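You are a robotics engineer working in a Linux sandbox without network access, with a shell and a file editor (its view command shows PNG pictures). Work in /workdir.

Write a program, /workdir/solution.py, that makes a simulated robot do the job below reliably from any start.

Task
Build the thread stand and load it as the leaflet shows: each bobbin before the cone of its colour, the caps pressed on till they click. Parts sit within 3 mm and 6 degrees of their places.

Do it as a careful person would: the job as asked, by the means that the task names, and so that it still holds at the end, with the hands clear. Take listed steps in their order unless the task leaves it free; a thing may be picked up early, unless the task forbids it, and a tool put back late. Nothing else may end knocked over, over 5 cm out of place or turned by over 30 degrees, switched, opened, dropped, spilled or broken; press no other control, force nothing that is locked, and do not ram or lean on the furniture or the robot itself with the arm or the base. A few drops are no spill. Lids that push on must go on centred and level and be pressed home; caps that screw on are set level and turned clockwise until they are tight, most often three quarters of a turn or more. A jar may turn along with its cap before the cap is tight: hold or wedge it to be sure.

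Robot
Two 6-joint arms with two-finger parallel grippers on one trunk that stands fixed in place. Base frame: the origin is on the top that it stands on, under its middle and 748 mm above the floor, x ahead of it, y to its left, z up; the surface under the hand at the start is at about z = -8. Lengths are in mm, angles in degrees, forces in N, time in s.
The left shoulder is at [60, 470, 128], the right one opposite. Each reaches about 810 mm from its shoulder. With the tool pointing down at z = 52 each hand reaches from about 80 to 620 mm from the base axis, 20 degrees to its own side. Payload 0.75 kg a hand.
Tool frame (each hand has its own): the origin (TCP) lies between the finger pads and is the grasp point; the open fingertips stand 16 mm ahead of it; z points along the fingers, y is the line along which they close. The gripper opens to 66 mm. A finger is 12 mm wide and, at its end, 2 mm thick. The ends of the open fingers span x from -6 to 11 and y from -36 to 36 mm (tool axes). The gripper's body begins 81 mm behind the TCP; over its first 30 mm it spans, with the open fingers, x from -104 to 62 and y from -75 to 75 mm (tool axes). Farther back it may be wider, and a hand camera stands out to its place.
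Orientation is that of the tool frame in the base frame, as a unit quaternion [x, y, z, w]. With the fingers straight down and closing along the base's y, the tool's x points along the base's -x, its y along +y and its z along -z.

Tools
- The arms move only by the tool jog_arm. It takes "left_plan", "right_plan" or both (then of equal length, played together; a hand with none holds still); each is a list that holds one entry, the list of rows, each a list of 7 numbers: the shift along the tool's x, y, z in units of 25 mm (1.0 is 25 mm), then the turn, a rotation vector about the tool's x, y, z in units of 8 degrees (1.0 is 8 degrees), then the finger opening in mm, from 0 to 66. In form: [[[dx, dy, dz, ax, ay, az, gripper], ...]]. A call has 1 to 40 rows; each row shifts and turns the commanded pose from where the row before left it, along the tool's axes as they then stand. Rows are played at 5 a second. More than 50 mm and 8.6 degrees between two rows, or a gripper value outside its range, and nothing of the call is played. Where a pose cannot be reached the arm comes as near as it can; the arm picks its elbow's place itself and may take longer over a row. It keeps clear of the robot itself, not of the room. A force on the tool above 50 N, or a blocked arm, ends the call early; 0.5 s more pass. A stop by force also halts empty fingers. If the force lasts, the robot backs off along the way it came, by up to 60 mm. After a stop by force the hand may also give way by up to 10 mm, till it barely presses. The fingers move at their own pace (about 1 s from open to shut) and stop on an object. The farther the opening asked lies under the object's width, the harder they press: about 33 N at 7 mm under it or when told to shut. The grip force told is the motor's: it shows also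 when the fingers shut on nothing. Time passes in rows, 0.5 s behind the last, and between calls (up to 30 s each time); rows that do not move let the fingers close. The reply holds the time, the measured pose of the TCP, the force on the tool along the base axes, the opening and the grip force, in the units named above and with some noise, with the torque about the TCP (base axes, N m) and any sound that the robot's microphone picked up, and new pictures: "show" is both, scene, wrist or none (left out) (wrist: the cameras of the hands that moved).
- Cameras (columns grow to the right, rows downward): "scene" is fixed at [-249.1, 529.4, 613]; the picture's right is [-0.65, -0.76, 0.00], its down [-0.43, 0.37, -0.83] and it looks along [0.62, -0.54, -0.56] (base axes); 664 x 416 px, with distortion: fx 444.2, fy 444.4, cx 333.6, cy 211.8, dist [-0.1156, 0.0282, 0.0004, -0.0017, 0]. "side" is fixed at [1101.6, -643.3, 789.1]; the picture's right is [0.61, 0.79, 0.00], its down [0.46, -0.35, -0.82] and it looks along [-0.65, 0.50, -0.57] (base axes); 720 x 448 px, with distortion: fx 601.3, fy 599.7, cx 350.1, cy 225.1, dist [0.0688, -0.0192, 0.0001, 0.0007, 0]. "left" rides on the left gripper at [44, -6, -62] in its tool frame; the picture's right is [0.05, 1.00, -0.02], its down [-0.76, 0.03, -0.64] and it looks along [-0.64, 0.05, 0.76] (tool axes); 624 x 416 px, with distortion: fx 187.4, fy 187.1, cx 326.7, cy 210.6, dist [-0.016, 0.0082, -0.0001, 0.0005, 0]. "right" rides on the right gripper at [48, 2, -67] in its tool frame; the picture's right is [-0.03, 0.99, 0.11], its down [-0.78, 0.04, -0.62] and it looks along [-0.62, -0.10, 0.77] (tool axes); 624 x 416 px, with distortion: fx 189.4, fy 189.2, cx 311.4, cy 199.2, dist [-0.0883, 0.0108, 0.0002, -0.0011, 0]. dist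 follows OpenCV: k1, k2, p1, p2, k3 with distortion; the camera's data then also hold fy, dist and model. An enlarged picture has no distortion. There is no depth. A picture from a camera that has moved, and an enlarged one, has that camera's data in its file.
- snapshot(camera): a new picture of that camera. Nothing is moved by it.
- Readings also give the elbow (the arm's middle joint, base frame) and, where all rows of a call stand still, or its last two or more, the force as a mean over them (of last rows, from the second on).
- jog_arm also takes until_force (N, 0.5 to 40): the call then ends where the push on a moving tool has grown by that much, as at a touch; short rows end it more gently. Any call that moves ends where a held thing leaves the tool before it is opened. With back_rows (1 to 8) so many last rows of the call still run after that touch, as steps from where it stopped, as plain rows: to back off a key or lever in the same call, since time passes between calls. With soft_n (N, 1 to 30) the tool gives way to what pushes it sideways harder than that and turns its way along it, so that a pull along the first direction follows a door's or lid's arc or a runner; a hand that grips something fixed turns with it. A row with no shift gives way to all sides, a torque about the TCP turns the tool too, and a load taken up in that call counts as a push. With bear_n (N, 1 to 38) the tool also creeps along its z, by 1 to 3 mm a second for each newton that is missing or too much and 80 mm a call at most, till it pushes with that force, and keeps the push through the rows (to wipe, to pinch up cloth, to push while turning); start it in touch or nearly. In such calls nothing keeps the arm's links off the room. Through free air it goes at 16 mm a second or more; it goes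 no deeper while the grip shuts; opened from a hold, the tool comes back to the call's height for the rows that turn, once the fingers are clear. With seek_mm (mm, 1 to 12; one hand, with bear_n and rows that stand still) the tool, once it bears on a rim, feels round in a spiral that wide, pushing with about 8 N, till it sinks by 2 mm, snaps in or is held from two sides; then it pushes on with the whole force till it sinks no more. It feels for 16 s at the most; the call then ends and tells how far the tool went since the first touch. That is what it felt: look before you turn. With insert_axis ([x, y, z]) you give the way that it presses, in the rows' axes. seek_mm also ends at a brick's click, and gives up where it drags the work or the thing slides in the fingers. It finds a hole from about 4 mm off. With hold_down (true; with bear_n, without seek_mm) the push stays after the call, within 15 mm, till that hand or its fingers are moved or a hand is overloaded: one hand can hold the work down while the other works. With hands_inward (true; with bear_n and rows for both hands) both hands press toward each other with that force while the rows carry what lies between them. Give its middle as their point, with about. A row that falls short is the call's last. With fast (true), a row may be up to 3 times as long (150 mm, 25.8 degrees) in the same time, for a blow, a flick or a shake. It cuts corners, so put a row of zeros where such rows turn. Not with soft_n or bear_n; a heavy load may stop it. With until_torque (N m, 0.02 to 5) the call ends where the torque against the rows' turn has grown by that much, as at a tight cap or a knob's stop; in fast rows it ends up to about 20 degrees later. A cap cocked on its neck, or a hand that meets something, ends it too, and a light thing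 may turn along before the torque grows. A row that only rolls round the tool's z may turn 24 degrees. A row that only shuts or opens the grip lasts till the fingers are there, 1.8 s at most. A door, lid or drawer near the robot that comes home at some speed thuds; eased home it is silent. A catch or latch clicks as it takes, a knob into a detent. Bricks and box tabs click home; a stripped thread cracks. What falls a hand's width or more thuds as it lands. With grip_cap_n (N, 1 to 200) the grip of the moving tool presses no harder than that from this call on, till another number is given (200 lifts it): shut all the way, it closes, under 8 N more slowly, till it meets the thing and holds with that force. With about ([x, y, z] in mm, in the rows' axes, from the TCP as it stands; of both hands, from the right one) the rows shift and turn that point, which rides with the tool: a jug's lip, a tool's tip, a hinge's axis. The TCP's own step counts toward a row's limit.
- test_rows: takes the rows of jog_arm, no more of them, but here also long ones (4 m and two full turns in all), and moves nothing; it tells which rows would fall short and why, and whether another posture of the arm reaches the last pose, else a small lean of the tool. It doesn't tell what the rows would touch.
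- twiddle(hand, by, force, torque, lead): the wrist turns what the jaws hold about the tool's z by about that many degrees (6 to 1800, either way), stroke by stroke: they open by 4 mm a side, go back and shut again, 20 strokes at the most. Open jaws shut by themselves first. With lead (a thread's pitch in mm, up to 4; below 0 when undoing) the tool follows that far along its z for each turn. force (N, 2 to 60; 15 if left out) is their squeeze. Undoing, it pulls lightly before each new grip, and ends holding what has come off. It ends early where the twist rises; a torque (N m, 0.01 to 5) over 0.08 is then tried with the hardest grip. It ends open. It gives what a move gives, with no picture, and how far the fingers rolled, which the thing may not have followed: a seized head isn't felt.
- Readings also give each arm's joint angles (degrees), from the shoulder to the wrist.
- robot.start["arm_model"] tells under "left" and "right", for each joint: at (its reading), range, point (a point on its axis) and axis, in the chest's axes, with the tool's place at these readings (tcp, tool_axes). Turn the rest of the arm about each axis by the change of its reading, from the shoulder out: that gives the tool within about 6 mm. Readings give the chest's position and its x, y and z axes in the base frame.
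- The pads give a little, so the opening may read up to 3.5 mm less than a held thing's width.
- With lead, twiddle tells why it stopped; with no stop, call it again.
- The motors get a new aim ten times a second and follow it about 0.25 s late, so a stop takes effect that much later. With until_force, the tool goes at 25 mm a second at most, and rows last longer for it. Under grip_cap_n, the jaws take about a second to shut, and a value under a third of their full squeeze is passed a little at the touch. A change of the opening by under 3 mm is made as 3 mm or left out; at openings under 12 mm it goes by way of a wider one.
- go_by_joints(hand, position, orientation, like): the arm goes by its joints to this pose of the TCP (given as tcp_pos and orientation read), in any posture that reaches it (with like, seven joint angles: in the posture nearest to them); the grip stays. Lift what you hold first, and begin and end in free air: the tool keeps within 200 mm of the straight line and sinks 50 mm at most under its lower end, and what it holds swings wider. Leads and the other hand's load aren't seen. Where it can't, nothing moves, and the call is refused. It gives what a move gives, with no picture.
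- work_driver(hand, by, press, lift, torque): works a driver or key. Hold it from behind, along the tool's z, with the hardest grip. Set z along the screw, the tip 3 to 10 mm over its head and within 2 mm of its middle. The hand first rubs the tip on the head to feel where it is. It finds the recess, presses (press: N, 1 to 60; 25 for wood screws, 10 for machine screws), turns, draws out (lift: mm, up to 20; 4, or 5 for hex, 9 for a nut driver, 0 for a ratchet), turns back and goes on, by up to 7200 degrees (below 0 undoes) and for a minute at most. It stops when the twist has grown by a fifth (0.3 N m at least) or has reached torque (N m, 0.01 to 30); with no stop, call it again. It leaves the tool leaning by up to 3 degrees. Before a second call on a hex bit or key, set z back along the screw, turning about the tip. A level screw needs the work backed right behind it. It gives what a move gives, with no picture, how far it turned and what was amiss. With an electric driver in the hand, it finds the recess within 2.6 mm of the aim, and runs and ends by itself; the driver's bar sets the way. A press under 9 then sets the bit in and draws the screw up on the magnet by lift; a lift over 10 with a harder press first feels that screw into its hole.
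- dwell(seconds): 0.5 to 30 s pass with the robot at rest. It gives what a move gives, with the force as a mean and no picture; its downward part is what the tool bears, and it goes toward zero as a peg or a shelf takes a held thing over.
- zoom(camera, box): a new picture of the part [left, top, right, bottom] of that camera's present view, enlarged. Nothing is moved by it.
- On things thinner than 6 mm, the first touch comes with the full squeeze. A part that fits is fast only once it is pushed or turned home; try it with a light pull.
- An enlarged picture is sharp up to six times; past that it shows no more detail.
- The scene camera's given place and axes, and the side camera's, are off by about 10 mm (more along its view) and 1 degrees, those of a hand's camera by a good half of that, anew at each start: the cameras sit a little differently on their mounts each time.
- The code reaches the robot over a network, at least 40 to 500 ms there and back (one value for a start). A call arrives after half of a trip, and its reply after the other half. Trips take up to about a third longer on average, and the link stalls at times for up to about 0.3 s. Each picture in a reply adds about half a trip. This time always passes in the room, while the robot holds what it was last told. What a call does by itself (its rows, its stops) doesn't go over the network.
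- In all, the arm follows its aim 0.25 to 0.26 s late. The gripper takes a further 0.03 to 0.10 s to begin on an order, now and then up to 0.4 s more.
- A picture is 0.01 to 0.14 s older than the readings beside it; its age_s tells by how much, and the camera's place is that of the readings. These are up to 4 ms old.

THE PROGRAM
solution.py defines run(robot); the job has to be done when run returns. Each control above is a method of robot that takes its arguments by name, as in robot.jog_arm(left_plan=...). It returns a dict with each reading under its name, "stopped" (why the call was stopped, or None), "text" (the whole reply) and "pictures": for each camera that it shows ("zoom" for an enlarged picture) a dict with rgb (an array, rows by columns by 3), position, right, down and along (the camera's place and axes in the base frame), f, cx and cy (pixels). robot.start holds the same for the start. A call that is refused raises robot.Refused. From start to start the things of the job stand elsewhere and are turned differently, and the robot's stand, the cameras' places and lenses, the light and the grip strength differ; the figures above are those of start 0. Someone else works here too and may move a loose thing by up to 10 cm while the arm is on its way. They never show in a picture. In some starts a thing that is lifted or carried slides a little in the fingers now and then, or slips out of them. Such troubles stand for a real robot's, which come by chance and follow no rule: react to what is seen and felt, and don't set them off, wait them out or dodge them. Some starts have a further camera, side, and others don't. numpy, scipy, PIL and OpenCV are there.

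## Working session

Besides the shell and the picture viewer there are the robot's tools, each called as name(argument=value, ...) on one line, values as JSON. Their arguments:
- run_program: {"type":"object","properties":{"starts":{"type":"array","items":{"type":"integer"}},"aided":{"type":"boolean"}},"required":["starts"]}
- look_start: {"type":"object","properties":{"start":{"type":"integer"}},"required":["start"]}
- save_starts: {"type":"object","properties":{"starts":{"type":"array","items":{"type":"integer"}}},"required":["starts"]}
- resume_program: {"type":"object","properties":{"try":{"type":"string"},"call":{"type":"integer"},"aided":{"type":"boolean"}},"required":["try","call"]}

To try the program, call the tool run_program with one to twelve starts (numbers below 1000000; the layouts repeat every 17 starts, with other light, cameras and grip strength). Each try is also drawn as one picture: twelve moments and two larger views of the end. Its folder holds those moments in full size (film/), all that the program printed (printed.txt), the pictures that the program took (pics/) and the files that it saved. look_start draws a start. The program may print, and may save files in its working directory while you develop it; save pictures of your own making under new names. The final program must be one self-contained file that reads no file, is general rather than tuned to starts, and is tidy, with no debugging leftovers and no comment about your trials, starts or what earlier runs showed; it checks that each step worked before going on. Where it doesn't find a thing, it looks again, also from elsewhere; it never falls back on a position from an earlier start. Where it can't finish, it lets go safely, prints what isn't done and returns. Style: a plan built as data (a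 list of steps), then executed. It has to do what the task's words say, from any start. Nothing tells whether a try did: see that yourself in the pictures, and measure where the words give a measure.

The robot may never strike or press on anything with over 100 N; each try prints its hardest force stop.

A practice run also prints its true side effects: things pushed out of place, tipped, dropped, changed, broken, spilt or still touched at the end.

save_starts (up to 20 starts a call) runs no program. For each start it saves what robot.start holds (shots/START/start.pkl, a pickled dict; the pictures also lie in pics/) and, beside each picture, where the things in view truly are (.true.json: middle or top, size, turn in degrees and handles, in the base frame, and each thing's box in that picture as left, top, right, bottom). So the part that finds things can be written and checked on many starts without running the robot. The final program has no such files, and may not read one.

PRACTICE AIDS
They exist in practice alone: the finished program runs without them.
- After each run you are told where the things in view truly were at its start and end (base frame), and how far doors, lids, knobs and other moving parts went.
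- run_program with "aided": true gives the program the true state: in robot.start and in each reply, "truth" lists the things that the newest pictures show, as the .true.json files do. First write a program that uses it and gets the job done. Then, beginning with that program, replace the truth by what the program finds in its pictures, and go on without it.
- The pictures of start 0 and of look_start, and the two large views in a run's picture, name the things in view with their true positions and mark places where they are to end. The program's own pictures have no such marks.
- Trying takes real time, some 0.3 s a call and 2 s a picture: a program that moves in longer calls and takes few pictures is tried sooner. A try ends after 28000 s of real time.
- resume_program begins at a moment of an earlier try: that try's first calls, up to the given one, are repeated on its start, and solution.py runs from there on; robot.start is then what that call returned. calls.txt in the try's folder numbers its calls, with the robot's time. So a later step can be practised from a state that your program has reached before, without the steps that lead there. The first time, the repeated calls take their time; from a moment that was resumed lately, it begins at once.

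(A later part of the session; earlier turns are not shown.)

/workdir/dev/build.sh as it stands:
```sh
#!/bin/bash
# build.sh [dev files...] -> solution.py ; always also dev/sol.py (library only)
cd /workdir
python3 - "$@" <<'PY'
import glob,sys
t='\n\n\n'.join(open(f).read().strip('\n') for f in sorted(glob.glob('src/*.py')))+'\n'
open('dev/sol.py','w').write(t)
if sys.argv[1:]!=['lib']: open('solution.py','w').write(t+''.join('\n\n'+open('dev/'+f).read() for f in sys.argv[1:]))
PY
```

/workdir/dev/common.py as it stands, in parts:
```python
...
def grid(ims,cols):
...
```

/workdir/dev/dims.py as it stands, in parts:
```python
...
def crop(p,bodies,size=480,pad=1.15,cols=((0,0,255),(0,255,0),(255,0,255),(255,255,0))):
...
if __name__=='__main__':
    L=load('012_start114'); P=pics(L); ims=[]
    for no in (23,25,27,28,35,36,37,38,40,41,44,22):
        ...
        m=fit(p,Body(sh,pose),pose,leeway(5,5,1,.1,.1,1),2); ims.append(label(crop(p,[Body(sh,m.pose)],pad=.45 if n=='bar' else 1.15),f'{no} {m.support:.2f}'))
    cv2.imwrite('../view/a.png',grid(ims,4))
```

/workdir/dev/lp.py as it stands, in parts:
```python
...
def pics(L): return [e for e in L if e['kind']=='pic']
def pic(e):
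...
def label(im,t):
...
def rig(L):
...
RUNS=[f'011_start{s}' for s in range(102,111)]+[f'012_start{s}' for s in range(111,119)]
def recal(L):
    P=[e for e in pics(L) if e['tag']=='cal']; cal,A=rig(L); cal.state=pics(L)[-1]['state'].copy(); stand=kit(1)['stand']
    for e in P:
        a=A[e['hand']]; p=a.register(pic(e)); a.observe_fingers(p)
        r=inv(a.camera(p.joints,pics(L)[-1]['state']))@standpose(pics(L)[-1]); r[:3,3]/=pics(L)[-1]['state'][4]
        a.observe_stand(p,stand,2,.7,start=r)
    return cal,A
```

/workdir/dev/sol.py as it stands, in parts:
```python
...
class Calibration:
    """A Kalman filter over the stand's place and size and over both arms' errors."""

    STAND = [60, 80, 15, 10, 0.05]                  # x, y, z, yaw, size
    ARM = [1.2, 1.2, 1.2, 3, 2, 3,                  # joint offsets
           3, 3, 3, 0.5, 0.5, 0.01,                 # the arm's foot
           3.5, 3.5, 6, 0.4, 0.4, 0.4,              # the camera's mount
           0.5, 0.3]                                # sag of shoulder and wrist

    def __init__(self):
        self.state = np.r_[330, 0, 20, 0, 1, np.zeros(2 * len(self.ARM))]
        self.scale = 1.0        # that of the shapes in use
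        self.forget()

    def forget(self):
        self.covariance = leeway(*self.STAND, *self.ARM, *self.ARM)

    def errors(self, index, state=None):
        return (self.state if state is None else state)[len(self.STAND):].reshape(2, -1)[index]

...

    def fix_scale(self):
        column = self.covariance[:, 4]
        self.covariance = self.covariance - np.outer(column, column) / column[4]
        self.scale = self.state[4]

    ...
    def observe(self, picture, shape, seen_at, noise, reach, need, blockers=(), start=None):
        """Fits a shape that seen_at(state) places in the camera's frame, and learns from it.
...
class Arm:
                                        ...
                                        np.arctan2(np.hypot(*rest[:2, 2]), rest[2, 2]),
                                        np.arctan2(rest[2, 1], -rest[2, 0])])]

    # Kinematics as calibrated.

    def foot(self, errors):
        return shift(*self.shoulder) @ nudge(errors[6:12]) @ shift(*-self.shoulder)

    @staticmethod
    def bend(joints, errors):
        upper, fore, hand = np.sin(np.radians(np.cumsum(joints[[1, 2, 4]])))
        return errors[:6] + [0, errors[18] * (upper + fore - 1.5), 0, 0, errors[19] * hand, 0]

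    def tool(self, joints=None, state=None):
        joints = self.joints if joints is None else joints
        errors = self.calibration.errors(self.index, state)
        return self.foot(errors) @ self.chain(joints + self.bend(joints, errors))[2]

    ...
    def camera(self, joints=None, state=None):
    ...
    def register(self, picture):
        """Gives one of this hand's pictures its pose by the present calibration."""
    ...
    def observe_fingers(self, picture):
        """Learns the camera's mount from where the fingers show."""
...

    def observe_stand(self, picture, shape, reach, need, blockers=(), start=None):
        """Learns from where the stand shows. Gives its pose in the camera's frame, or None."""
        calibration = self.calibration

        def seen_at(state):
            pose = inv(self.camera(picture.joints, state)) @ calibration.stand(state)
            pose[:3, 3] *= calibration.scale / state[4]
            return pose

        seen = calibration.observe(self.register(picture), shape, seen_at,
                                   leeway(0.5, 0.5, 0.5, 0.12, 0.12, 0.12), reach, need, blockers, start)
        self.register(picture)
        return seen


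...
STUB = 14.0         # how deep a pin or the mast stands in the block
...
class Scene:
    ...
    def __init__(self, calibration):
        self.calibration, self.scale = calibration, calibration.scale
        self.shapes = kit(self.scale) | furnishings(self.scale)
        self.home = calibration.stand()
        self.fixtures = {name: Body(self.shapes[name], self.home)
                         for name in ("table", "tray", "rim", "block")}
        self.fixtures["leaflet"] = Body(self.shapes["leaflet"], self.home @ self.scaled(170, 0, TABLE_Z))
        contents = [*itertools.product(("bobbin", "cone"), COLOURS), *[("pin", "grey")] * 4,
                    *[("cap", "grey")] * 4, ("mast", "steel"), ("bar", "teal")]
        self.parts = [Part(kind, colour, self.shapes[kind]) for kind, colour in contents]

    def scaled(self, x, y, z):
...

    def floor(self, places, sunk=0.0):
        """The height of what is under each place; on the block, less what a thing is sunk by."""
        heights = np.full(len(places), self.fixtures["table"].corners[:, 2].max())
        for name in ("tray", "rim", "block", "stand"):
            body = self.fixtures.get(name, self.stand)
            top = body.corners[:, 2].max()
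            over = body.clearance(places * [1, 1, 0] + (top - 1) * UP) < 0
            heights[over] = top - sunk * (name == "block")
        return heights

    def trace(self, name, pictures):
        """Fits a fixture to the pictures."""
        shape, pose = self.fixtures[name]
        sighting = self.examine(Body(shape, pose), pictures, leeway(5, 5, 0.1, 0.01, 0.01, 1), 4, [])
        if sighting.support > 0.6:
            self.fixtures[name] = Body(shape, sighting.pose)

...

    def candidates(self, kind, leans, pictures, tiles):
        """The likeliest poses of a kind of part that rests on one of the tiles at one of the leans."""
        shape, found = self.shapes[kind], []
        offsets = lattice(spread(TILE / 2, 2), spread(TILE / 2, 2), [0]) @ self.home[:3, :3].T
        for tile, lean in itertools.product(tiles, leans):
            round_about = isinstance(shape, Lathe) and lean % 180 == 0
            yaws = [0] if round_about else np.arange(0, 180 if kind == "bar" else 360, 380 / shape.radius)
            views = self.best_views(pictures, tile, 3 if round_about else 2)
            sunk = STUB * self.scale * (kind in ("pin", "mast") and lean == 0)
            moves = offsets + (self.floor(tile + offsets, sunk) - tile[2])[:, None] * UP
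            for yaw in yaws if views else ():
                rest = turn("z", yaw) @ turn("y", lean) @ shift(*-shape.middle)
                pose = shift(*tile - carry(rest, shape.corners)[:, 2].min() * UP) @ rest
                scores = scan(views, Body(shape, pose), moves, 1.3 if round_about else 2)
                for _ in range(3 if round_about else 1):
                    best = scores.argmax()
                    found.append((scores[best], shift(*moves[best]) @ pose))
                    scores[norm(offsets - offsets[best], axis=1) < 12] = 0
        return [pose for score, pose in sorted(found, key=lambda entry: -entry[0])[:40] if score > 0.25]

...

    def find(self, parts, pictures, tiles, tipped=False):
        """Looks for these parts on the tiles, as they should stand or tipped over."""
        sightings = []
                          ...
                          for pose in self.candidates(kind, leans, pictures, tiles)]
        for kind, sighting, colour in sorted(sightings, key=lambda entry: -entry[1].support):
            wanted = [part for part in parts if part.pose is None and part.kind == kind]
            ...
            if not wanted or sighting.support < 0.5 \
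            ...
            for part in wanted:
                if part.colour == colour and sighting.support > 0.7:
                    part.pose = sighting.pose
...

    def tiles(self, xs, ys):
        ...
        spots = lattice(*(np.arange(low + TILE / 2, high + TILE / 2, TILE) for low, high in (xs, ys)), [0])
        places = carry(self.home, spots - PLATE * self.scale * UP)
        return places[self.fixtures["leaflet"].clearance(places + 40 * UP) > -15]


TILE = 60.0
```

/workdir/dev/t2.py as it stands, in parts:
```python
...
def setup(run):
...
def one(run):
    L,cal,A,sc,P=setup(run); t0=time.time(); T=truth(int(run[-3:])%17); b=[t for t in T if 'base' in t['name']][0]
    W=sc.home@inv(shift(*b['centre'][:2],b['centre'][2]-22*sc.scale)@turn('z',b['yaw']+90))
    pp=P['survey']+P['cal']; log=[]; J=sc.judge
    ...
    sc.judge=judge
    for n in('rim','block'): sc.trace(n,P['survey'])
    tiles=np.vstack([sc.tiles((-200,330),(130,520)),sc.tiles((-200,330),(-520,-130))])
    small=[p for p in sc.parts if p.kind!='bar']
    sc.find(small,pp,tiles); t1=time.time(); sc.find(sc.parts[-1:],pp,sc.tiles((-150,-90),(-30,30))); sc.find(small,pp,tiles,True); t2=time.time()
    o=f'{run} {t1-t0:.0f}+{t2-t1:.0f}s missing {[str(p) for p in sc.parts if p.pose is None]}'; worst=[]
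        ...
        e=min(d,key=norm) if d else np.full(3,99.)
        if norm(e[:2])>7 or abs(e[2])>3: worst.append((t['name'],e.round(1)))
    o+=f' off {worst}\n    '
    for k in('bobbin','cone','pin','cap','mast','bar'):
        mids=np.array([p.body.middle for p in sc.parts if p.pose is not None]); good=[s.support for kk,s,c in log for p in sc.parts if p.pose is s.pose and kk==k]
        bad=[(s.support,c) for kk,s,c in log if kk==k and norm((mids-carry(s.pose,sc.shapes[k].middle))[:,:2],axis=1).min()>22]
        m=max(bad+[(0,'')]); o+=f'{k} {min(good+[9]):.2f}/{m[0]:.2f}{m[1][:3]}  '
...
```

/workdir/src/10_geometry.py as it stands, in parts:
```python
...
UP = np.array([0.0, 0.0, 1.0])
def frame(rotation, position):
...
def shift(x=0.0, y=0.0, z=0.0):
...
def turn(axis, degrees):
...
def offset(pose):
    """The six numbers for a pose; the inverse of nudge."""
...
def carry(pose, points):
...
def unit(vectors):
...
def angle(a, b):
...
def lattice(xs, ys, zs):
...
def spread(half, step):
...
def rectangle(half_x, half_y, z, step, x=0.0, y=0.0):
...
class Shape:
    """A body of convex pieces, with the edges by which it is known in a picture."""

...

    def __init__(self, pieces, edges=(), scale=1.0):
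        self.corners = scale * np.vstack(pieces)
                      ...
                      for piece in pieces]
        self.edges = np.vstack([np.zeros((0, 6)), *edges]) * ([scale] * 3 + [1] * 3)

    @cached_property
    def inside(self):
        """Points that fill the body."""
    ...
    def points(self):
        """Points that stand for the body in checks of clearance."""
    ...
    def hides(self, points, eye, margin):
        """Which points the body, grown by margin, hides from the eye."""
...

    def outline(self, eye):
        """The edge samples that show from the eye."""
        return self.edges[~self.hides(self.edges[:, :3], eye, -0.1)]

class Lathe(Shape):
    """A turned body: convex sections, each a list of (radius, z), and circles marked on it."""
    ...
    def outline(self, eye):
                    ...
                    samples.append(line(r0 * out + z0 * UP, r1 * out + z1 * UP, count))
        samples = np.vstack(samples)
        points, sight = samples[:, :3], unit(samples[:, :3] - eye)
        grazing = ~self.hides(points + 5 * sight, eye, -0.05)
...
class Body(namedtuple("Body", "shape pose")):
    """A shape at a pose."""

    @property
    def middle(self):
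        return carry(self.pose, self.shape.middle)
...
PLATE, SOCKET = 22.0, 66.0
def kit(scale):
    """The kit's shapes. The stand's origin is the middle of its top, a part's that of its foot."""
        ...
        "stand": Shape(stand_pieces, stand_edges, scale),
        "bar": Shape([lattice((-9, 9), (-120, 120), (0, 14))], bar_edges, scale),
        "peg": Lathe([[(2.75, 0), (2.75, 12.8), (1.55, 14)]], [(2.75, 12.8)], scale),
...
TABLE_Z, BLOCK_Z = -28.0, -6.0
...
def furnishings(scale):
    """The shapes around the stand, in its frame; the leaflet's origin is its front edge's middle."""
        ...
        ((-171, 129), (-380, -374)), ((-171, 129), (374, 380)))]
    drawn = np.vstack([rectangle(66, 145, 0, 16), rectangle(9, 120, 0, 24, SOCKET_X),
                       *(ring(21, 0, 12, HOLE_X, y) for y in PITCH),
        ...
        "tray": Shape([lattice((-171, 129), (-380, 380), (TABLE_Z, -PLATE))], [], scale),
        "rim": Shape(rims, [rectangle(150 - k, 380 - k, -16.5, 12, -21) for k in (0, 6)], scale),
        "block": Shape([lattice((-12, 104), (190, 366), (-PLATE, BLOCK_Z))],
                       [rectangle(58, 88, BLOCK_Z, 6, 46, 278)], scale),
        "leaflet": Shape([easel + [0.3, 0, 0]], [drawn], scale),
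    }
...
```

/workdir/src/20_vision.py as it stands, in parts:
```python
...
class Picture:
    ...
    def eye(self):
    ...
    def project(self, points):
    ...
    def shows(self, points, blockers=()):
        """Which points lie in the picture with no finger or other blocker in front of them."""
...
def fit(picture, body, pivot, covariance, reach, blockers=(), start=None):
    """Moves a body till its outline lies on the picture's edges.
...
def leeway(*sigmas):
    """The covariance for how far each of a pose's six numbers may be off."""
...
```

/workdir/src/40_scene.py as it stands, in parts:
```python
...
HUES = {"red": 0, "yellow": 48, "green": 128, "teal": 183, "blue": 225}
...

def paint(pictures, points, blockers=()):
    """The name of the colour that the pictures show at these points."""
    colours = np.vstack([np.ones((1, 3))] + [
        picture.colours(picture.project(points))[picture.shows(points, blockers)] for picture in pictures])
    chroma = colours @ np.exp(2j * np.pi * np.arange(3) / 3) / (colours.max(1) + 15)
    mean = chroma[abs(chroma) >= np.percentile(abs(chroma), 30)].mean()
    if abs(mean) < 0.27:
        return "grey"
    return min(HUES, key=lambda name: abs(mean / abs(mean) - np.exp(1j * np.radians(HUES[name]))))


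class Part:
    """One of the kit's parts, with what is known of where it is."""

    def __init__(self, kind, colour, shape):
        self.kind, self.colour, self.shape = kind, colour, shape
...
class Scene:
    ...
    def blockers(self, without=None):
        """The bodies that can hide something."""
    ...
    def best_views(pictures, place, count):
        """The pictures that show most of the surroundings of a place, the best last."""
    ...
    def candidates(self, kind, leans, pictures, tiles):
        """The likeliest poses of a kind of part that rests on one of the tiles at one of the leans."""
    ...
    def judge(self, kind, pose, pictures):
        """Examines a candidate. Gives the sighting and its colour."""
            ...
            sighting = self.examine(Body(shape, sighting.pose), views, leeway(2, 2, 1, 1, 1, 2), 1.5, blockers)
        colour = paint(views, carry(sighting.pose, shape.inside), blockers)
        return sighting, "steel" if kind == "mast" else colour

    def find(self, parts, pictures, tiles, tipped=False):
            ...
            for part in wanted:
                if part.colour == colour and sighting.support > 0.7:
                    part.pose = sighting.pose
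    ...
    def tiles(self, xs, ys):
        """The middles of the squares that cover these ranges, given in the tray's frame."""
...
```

View /workdir/view/a.png

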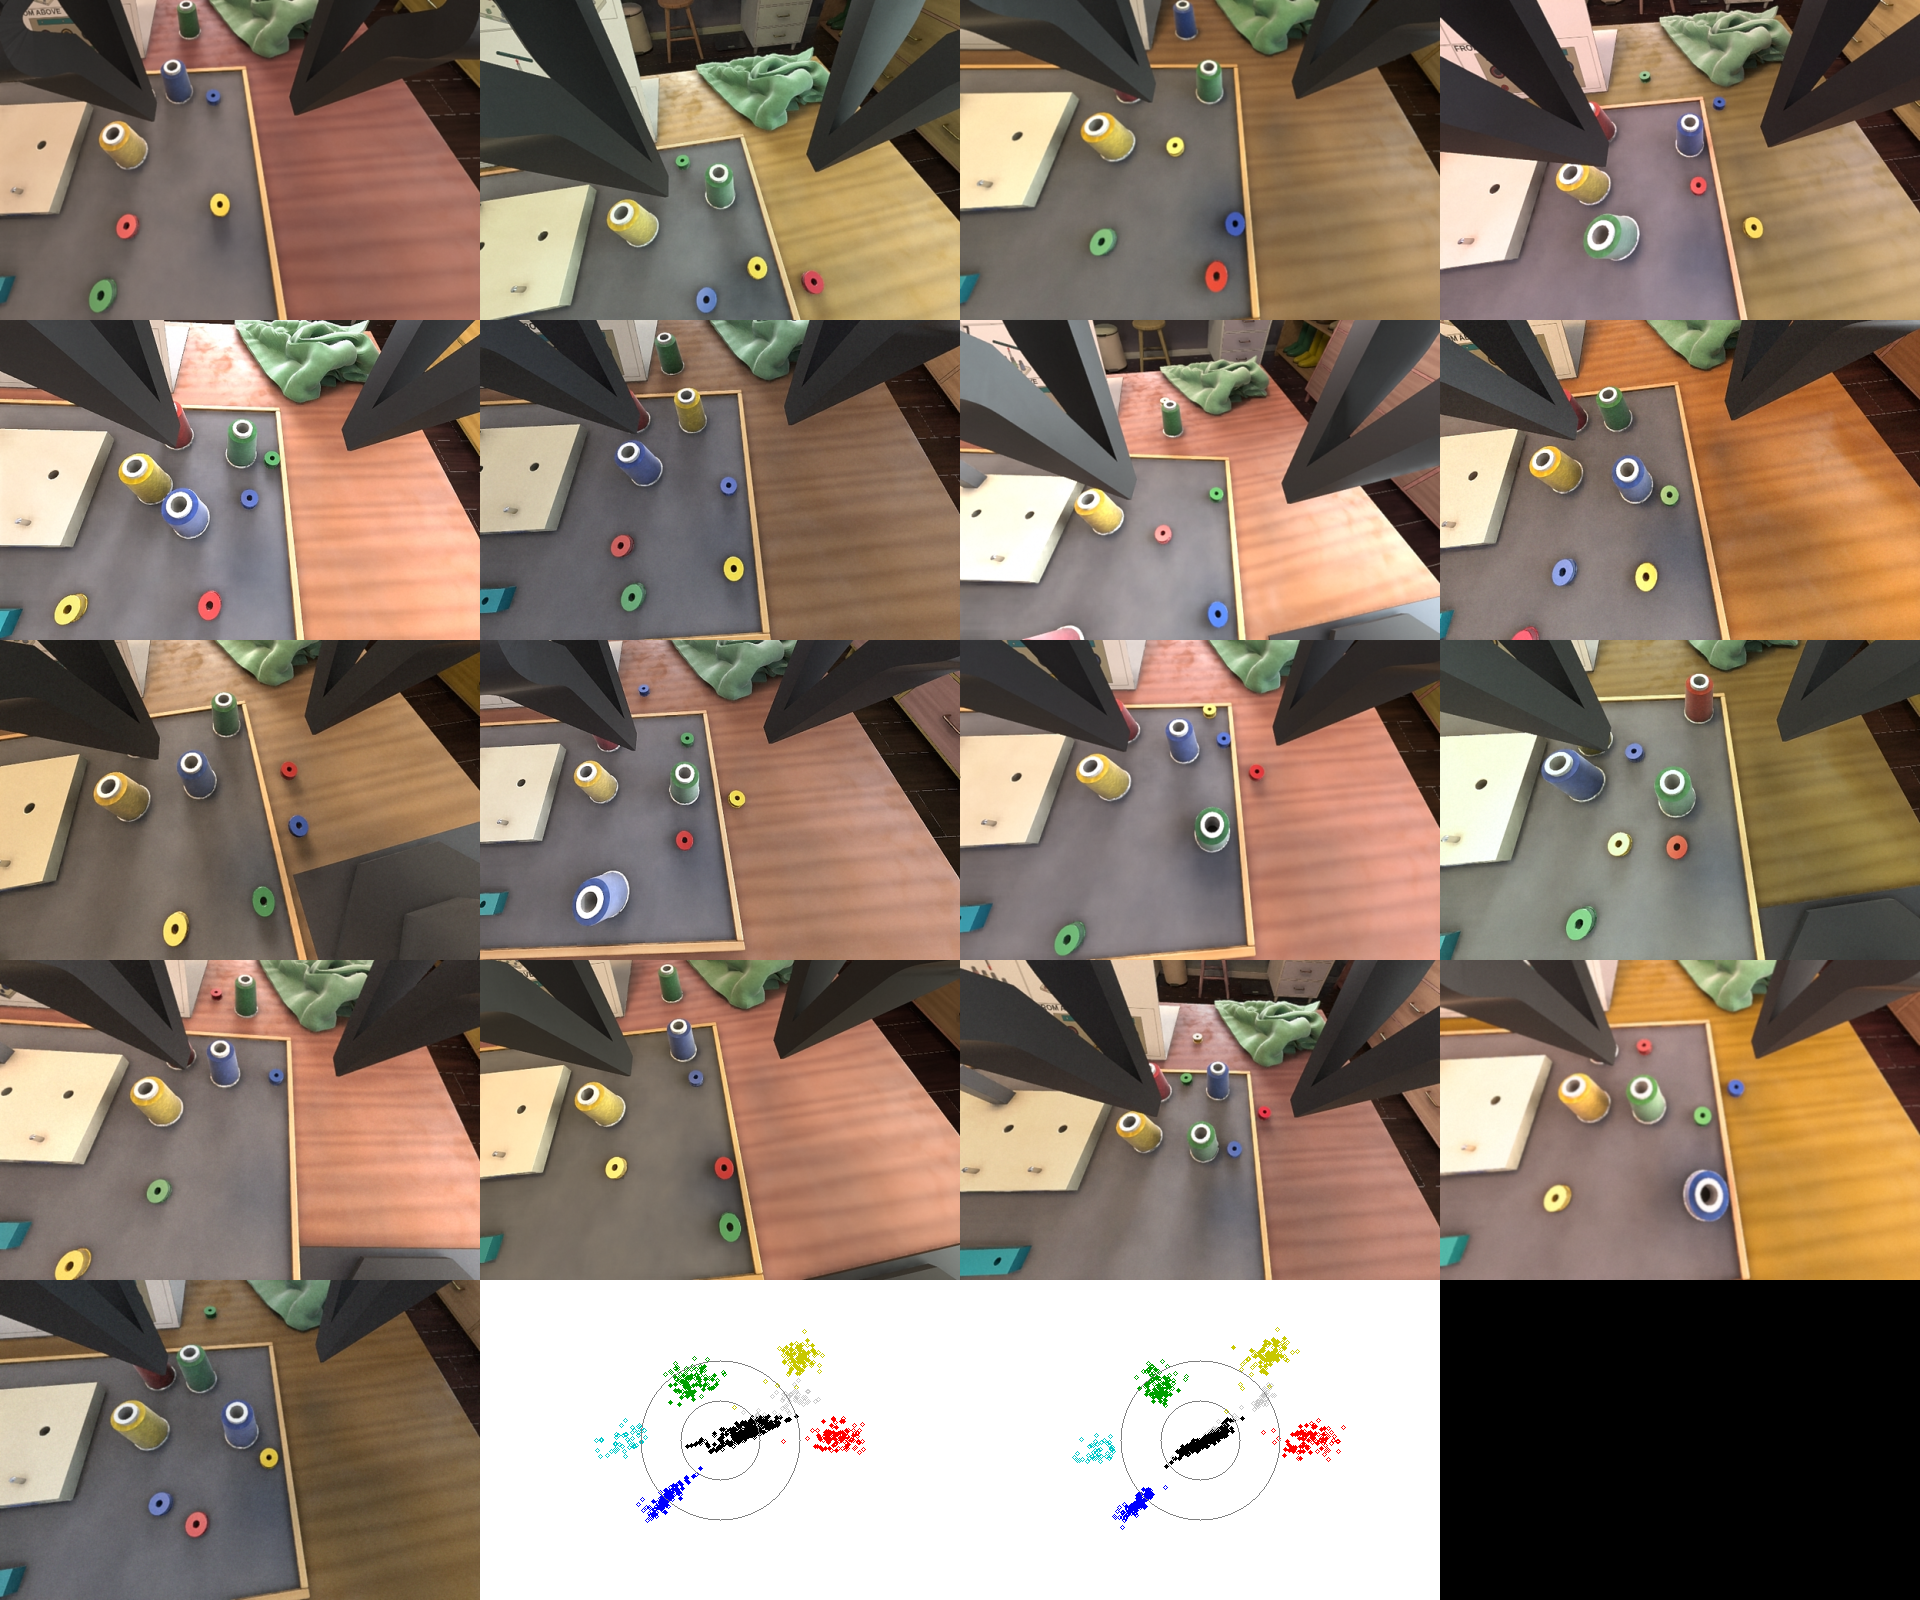

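```bash
cd /workdir && python3 - <<'E'
f='src/40_scene.py'; t=open(f).read()
old=t[t.index("def paint("):t.index("class Part:")]
t=t.replace(old,'''def paint(pictures, points, blockers=()):
    """The names that would do for the colour that the pictures show at these points."""
    colours = np.vstack([np.ones((1, 3))] + [
        picture.colours(picture.project(points))[picture.shows(points, blockers)] for picture in pictures])
    chroma = colours @ np.exp(2j * np.pi * np.arange(3) / 3) / (colours.max(1) + 15)
    vivid = chroma[abs(chroma) >= np.percentile(abs(chroma), 70)].mean()
    names = ["steel"]
    if np.median(abs(chroma)) < 0.42:
        names.append("grey")
    if abs(vivid) > 0.17:
        names.append(max(HUES, key=lambda name: np.cos(np.angle(vivid) - np.radians(HUES[name]))))
    return names


''')
t=t.replace('''        colour = paint(views, carry(sighting.pose, shape.inside), blockers)
        return sighting, "steel" if kind == "mast" else colour
''','''        return sighting, paint(views, carry(sighting.pose, shape.inside), blockers)
''').replace("part.colour == colour and","part.colour in colour and")
open(f,'w').write(t)
E
dev/build.sh lib; cd dev; cat > t4.py <<'E'
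from t2 import *
from dims import crop
ims=[]
for run,kind,xy,tip in (('011_start107','pin',(104,390),0),('012_start111','pin',(81,389),0),('012_start114','pin',(207,314),1),('012_start115','pin',(-88,184),1),('012_start113','mast',(45,333),0),('011_start108','cap',(-33,318),0),('011_start107','cap',(-124,333),0),('011_start108','bobbin',(281,-231),0)):
    L,cal,A,sc,P=setup(run); pp=P['survey']+P['cal']; sh=sc.shapes[kind]
    c=sc.candidates(kind,[sh.lying if tip else 0],pp,sc.tiles((xy[0]-30,xy[0]+29),(xy[1]-30,xy[1]+29)))
    s,col=max((sc.judge(kind,q,pp) for q in c[:5]),key=lambda r:r[0].support)
    for p in sc.best_views(pp,carry(s.pose,sh.middle),3):
        m=fit(p,Body(sh,s.pose),shift(*carry(s.pose,sh.middle)),leeway(1,1,1,1,1,1),1.5,sc.blockers())
        ims.append(label(crop(p,[Body(sh,m.pose),Body(sh,s.pose)],320,1.3),f'{run[-3:]} {s.support:.2f} v{pp.index(p)} {m.support:.2f} n{m.count} g{p.grain:.1f}'))
cv2.imwrite('../view/a.png',grid(ims,6))
E
OMP_NUM_THREADS=1 python3 t4.py
```

```text
(no output)
```

View /workdir/view/a.png

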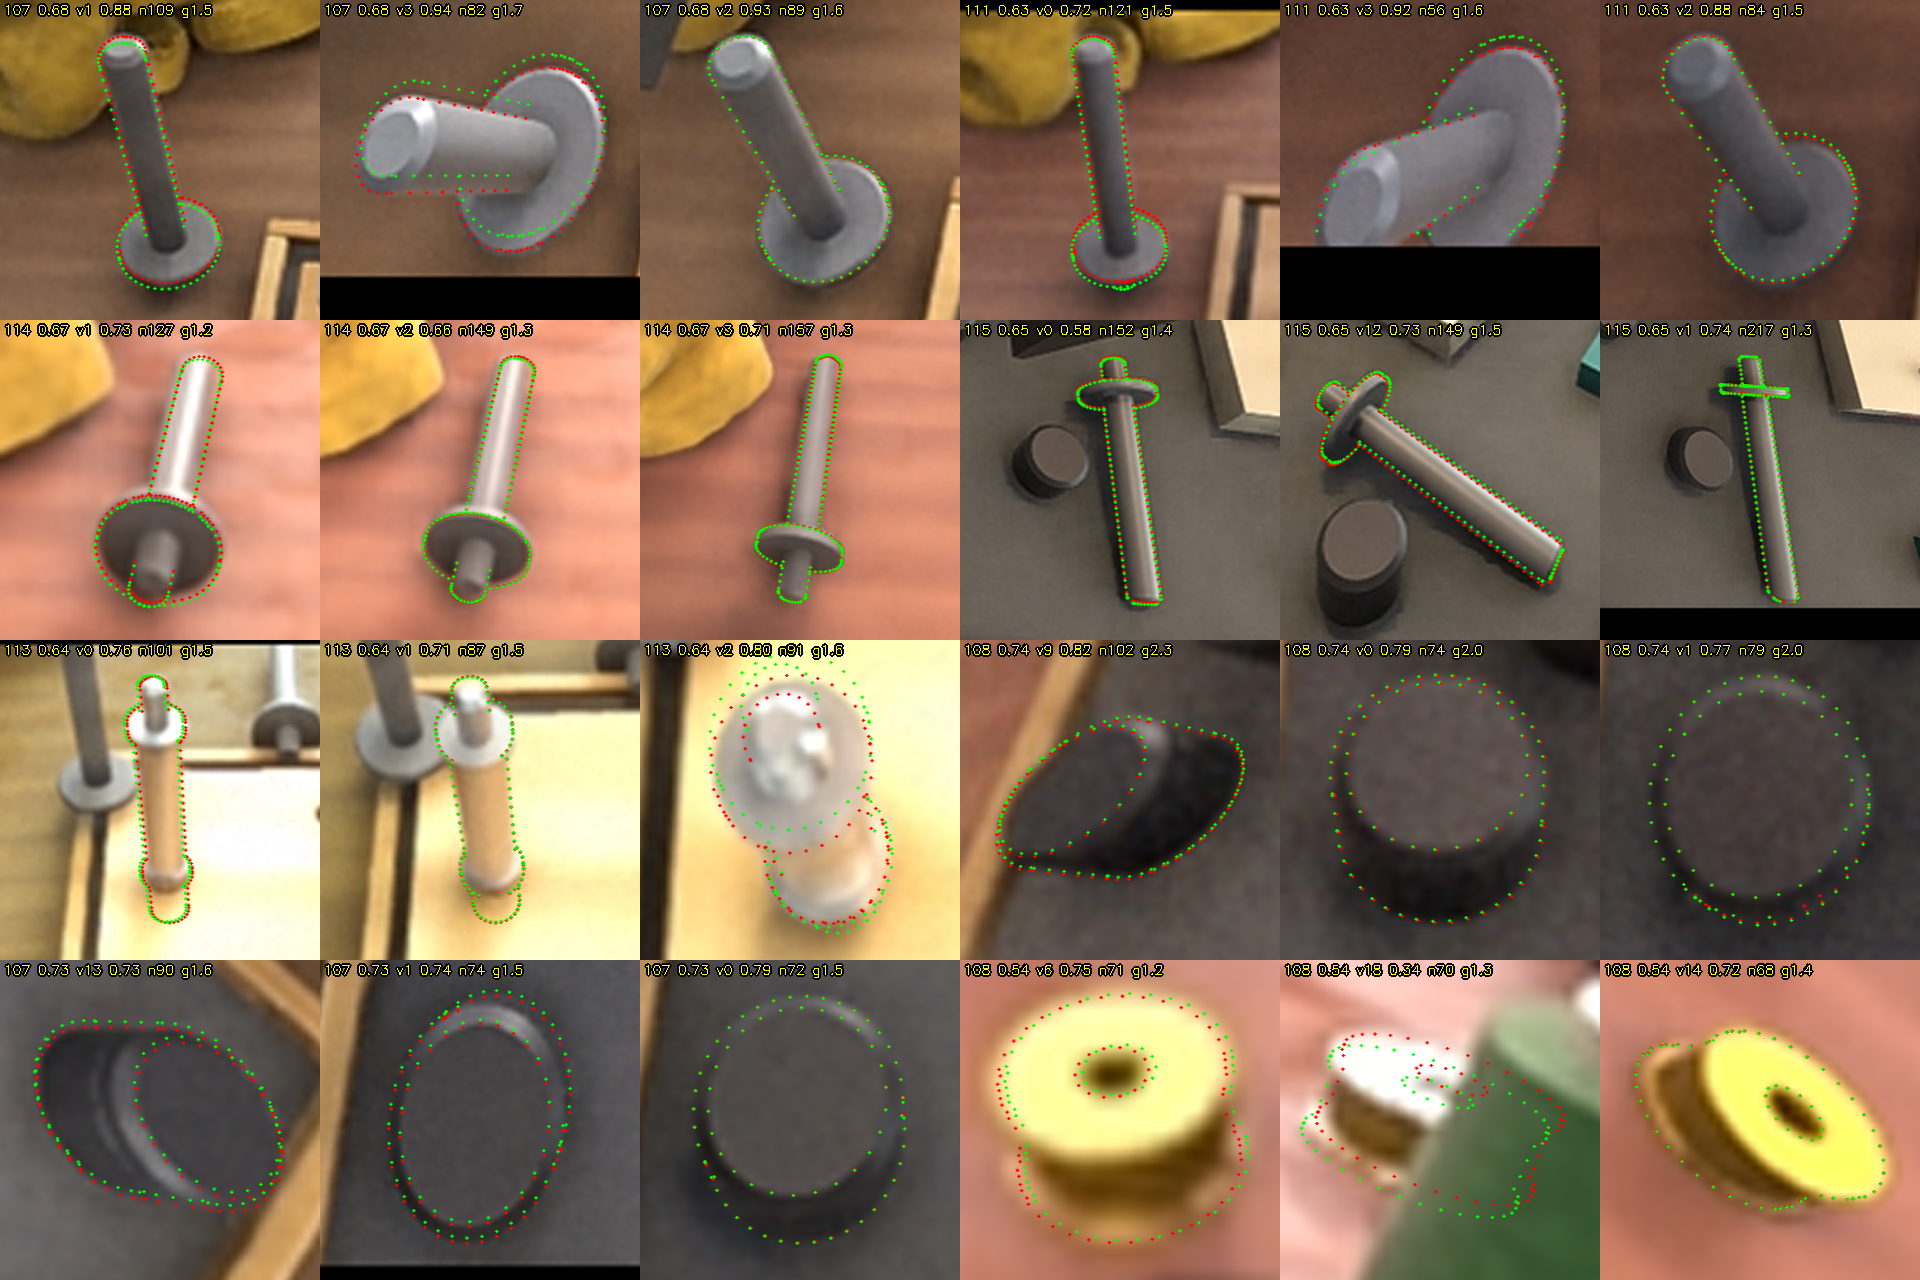

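```bash
cd /workdir && cat > dev/ed.py <<'E'
def sub(f,*pairs):
    f='/workdir/src/'+f if not f.startswith('/') else f
    import glob; f=glob.glob(f+'*')[0]; t=open(f).read()
    for a,b in zip(pairs[::2],pairs[1::2]):
        if isinstance(a,tuple):
            i=t.index(a[0]); j=t.index(a[1],i+1) if a[1] else len(t); t=t[:i]+b+t[j:]
        else:
            assert t.count(a)==1,(t.count(a),a); t=t.replace(a,b)
    open(f,'w').write(t)
E
cd dev && python3 - <<'E'
from ed import sub
sub('10',
'''    """A body of convex pieces, with the edges by which it is known in a picture."""''','''    """A body of convex pieces, known in a picture by its marks and, at its contour, by its rims."""''',
"def __init__(self, pieces, edges=(), scale=1.0):","def __init__(self, pieces, marks=(), scale=1.0, rims=()):",
'''        self.edges = np.vstack([np.zeros((0, 6)), *edges]) * ([scale] * 3 + [1] * 3)
''','''        self.marks, self.rims = (np.vstack([np.zeros((0, 6)), *edges]) * ([scale] * 3 + [1] * 3)
                                 for edges in (marks, rims))
''',
('''    def outline(self, eye):
        """The edge''','class Lathe'),'''    def contour(self, eye):
        return self.rims

    def outline(self, eye):
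        """The edge samples that show from the eye."""
        contour = self.contour(eye)
        beyond = contour[:, :3] + 5 * unit(contour[:, :3] - eye)
        return np.vstack([contour[~self.hides(beyond, eye, -0.05)],
                          self.marks[~self.hides(self.marks[:, :3], eye, -0.1)]])


''',
'''    def outline(self, eye):
        samples = [self.rims]''','''    def contour(self, eye):
        samples = [self.rims]''',
('''        samples = np.vstack(samples)
        points, sight''','''    @cached_property
    def lying'''),'''        return np.vstack(samples)

''',
'''bar_edges, scale),''','''bar_edges, scale,
                     [rectangle(9, 120, 0, 8)]),''',
('''        "rim": Shape(rims''','''        "leaflet"'''),'''        "rim": Shape(rims, [], scale),
        "block": Shape([block], [], scale),
        "landmarks": Shape([*rims, block], [rectangle(58, 88, BLOCK_Z, 8, 46, 278)], scale,
                           [rectangle(150 - k, 380 - k, -16.5, 9, -21) for k in (0, 6)]),
''',
"    drawn = np.vstack([rect","    block = lattice((-12, 104), (190, 366), (-PLATE, BLOCK_Z))\n    drawn = np.vstack([rect")
sub('30',
'''over the stand's place and size and over both arms' errors."""''','''over the places of stand and tray, their size, and both arms' errors."""''',
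"    STAND = [60, 80, 15, 10, 0.05]                  # x, y, z, yaw, size\n",
"    WORK = [60, 80, 15, 10, 0.05,                   # the stand's x, y, z, yaw and size\n            60, 80, 10]                             # the tray's x, y and yaw\n",
"np.r_[330, 0, 20, 0, 1, np","np.r_[330, 0, 20, 0, 1, 330, 0, 0, np",
"leeway(*self.STAND,","leeway(*self.WORK,","[len(self.STAND):]","[len(self.WORK):]",
"    def fix_scale(self):",'''    def tray(self, state=None):
        x, y, z, yaw = (self.state if state is None else state)[[5, 6, 2, 7]]
        return shift(x, y, z) @ turn("z", yaw)

    def centre_tray(self):
        self.state[5:8] = self.state[[0, 1, 3]]

    def fix_scale(self):''',
('''    def observe_stand(''','''            pose[:3, 3] *= cal'''),'''    def observe(self, picture, shape, place, reach, need, blockers=(), start=None):
        """Learns from where a shape at place(state) shows. Gives its pose in the camera's frame."""
        calibration = self.calibration

        def seen_at(state):
            pose = inv(self.camera(picture.joints, state)) @ place(state)
''')
sub('40',
("        self.home = calibration.stand()","        contents ="),'''        self.leaflet = Body(self.shapes["leaflet"], calibration.tray() @ self.scaled(170, 0, TABLE_Z))
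''',
('''    @property
    def stand(self):''','''    def floor('''),'''    def fixture(self, name):
        place = self.calibration.stand if name == "stand" else self.calibration.tray
        return Body(self.shapes[name], place())

    def blockers(self, without=None):
        """The bodies that can hide something."""
        return [self.fixture("stand"), self.fixture("block"), self.leaflet,
                *(part.body for part in self.parts if part.pose is not None and part is not without)]

''',
'self.fixtures["table"].corners','self.fixture("table").corners',
'self.fixtures.get(name, self.stand)','self.fixture(name)',
('    def trace(','    @staticmethod\n    def examine'),'',
'@ self.home[:3, :3].T','@ self.calibration.tray()[:3, :3].T',
'carry(self.home, spots','carry(self.calibration.tray(), spots','self.fixtures["leaflet"].clearance','self.leaflet.clearance',
("    def find(","        for kind, sighting, colour in sorted"),'''    def find(self, parts, pictures, tiles, need, tipped=False):
        """Looks for these parts on the tiles, as they should stand or also tipped over."""
        sightings = []
        for kind in sorted({part.kind for part in parts if part.pose is None}):
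            leans = [0, self.shapes[kind].lying, 180][:1 + tipped * (1 + (kind in ("cap", "cone")))]
            sightings += [(kind, *self.judge(kind, pose, pictures)) for lean in leans
                          for pose in self.candidates(kind, lean, pictures, tiles)]
''',
"sighting.support < 0.5 \\","sighting.support < need - 0.15 \\","sighting.support > 0.7:","sighting.support > need:",
("    def candidates(","            for yaw in yaws if"),'''    def candidates(self, kind, lean, pictures, tiles):
        """The likeliest poses of a kind of part that rests on one of the tiles at this lean."""
        shape, found = self.shapes[kind], []
        offsets = lattice(spread(TILE / 2, 2), spread(TILE / 2, 2), [0]) @ self.calibration.tray()[:3, :3].T
        round_about = isinstance(shape, Lathe) and lean % 180 == 0
        yaws = [0] if round_about else np.arange(0, 180 if kind == "bar" else 360, 380 / shape.radius)
        sunk = STUB * self.scale * (kind in ("pin", "mast") and lean == 0)
        for tile in tiles:
            views = self.best_views(pictures, tile, 3 if round_about else 2)
            moves = offsets + (self.floor(tile + offsets, sunk) - tile[2])[:, None] * UP
''', "[:40] if score","[:25] if score")
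E
./build.sh lib
python3 - <<'E'
from ed import sub
sub('/workdir/dev/lp.py',('def recal(L):',None),'''def recal(L):
    E=pics(L); cal,A=rig(L); st=E[-1]['state']; st=st.copy() if len(st)==48 else np.r_[st[:5],st[[0,1,3]],st[5:]]; cal.state=st.copy(); stand=kit(1)['stand']; lm=furnishings(1)['landmarks']; o=''
    for e in E:
        if e['tag'] not in('cal','survey'): continue
        a=A[e['hand']]; p=a.register(pic(e))
        if e['tag']=='cal': a.observe_fingers(p)
        o+=' '+'.S'[a.observe(p,stand,cal.stand,4,.7) is not None]+'.T'[a.observe(p,lm,cal.tray,5,.6,[Body(stand,cal.stand())]) is not None]
    cal.note=o
    return cal,A
''')
sub('/workdir/dev/t2.py',"W=sc.home@","W=cal.stand()@","    for n in('rim','block'): sc.trace(n,P['survey'])\n","",
"sc.find(small,pp,tiles); t1","sc.find(small,pp,tiles,.7); t1","(-30,30))); sc.find(small,pp,tiles,True)","(-30,30)),.7); sc.find(small,pp,tiles,.55,True)",
"o+=f' off {worst}","o+=f' {cal.note.count(\"T\")}T size {cal.scale*290-b[\"size\"][0]:.1f} {offset(inv(cal.stand())@cal.tray())[[0,1,5]]} off {worst}","norm(e[:2])>7 or","norm(e[:2])>7 or",
"bad=[(s.support,c) for kk,s,c in log if kk==k and","bad=[(s.support,c[-1]) for kk,s,c in log if kk==k and (k not in('pin','cap') or 'grey' in c) and")
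E
time OMP_NUM_THREADS=1 python3 t2.py
```

```text
011_start102 9+0s missing [] 20T size -0.7 [ 0.87  0.28 -0.05] off [('green thread cone', array([ 1.2,  0.7, -3.3]))]
    bobbin 0.83/0.47yel  cone 0.83/0.45yel  pin 0.82/0.42yel  cap 0.79/0.42yel  mast 0.82/0.40yel  bar 0.98/0.00  
011_start103 9+24s missing ['blue cone'] 19T size -0.6 [ 1.49 -0.35 -0.04] off [('blue thread cone', array([99., 99., 99.]))]
    bobbin 0.82/0.44blu  cone 0.82/0.51blu  pin 0.84/0.36yel  cap 0.68/0.49gre  mast 0.72/0.37yel  bar 0.82/0.00  
011_start104 8+35s missing [] 19T size -0.5 [ 0.08  0.1  -0.07] off [('green bobbin', array([ 1.5,  2.3, -3.8]))]
    bobbin 0.85/0.44yel  cone 0.56/0.59yel  pin 0.70/0.56yel  cap 0.74/0.48gre  mast 0.75/0.43yel  bar 0.95/0.00  
011_start105 10+36s missing [] 20T size -0.3 [ 0.58  0.04 -0.04] off []
    bobbin 0.85/0.50yel  cone 0.59/0.48yel  pin 0.61/0.55red  cap 0.80/0.48gre  mast 0.77/0.43yel  bar 0.91/0.00  
011_start106 10+21s missing [] 20T size -0.6 [ 1.19  0.01 -0.02] off [('green thread cone', array([ 5.6, -0.3, -3.9]))]
    bobbin 0.82/0.45yel  cone 0.80/0.40yel  pin 0.80/0.58yel  cap 0.84/0.48gre  mast 0.73/0.44red  bar 0.89/0.00  
011_start107 9+18s missing [] 20T size -0.7 [ 0.45 -0.01 -0.04] off [('spool pin', array([ 4.6, -0.4, -4.4]))]
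    bobbin 0.82/0.47gre  cone 0.85/0.43yel  pin 0.68/0.56yel  cap 0.72/0.48gre  mast 0.77/0.44yel  bar 0.92/0.00  
011_start108 9+6s missing [] 20T size -0.6 [ 0.79 -0.16 -0.04] off []
    bobbin 0.68/0.59yel  cone 0.78/0.34yel  pin 0.77/0.35red  cap 0.70/0.42gre  mast 0.74/0.36red  bar 0.89/0.00  
011_start109 9+19s missing [] 20T size -0.7 [ 0.26 -0.02 -0.05] off [('blue bobbin', array([-0.4,  3. , -4. ])), ('spool pin', array([ 8.4, 10.7, -3.7]))]
    bobbin 0.81/0.45yel  cone 0.85/0.34yel  pin 0.65/0.42gre  cap 0.77/0.43gre  mast 0.78/0.37yel  bar 0.96/0.00  
011_start110 9+18s missing [] 20T size -0.9 [ 0.    0.27 -0.03] off [('blue thread cone', array([ 2. ,  1.1, -4. ])), ('spool pin', array([-2.8,  1. ,  3.9]))]
    bobbin 0.88/0.44gre  cone 0.81/0.37yel  pin 0.68/0.51yel  cap 0.81/0.53gre  mast 0.74/0.46yel  bar 0.92/0.00  
012_start111 9+19s missing [] 20T size -0.6 [ 0.32 -0.13 -0.04] off []
    bobbin 0.90/0.45gre  cone 0.95/0.39yel  pin 0.65/0.46gre  cap 0.72/0.48gre  mast 0.74/0.43yel  bar 0.98/0.00  
012_start112 9+26s missing [] 20T size -0.4 [ 0.34 -0.11 -0.05] off [('green bobbin', array([ 0.1,  2.3, -4.2])), ('mast rod', array([ 0.4,  0.7, -4.4])), ('red thread cone', array([-102. , -194. ,  -22.5]))]
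    bobbin 0.82/0.47tea  cone 0.69/0.94red  pin 0.76/0.29gre  cap 0.64/0.52gre  mast 0.74/0.43yel  bar 0.93/0.00  
012_start113 10+52s missing [] 20T size -0.2 [ 1.22 -0.15 -0.05] off [('spool pin', array([ 4.3,  1. , -4. ]))]
    bobbin 0.85/0.61yel  cone 0.92/0.44yel  pin 0.62/0.56yel  cap 0.67/0.42gre  mast 0.66/0.51yel  bar 0.91/0.00  
012_start114 9+19s missing [] 20T size 0.4 [ 0.92 -0.44 -0.04] off [('green thread cone', array([ 4.7,  1.7, -4.1]))]
    bobbin 0.77/0.48tea  cone 0.84/0.36yel  pin 0.68/0.57yel  cap 0.76/0.46gre  mast 0.72/0.43gre  bar 0.97/0.00  
012_start115 10+20s missing [] 20T size -0.1 [ 0.04 -0.1  -0.05] off [('spool pin', array([ 0.5, -3.7, -4.4])), ('spool pin', array([-1.5,  0.8,  3.3]))]
    bobbin 0.87/0.44gre  cone 0.89/0.37yel  pin 0.64/0.52yel  cap 0.80/0.49yel  mast 0.82/0.50red  bar 0.98/0.00  
012_start116 10+29s missing [] 19T size -0.9 [ 1.29  0.13 -0.04] off [('spool pin', array([-67.2,  25.7,   4.6]))]
    bobbin 0.76/0.45yel  cone 0.82/0.38yel  pin 0.72/0.69gre  cap 0.69/0.61yel  mast 0.74/0.44yel  bar 0.86/0.00  
012_start117 9+0s missing [] 19T size -0.3 [ 0.96 -0.15 -0.03] off []
    bobbin 0.83/0.48yel  cone 0.89/0.38yel  pin 0.89/0.39yel  cap 0.78/0.37tea  mast 0.75/0.43yel  bar 0.95/0.00  
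012_start118 10+29s missing [] 20T size -0.8 [ 0.26 -0.16 -0.06] off []
    bobbin 0.80/0.45tea  cone 0.85/0.19yel  pin 0.62/0.53yel  cap 0.69/0.66gre  mast 0.72/0.40yel  bar 0.92/0.00  
real	4m50.456s
user	9m11.798s
sys	0m1.832s
```

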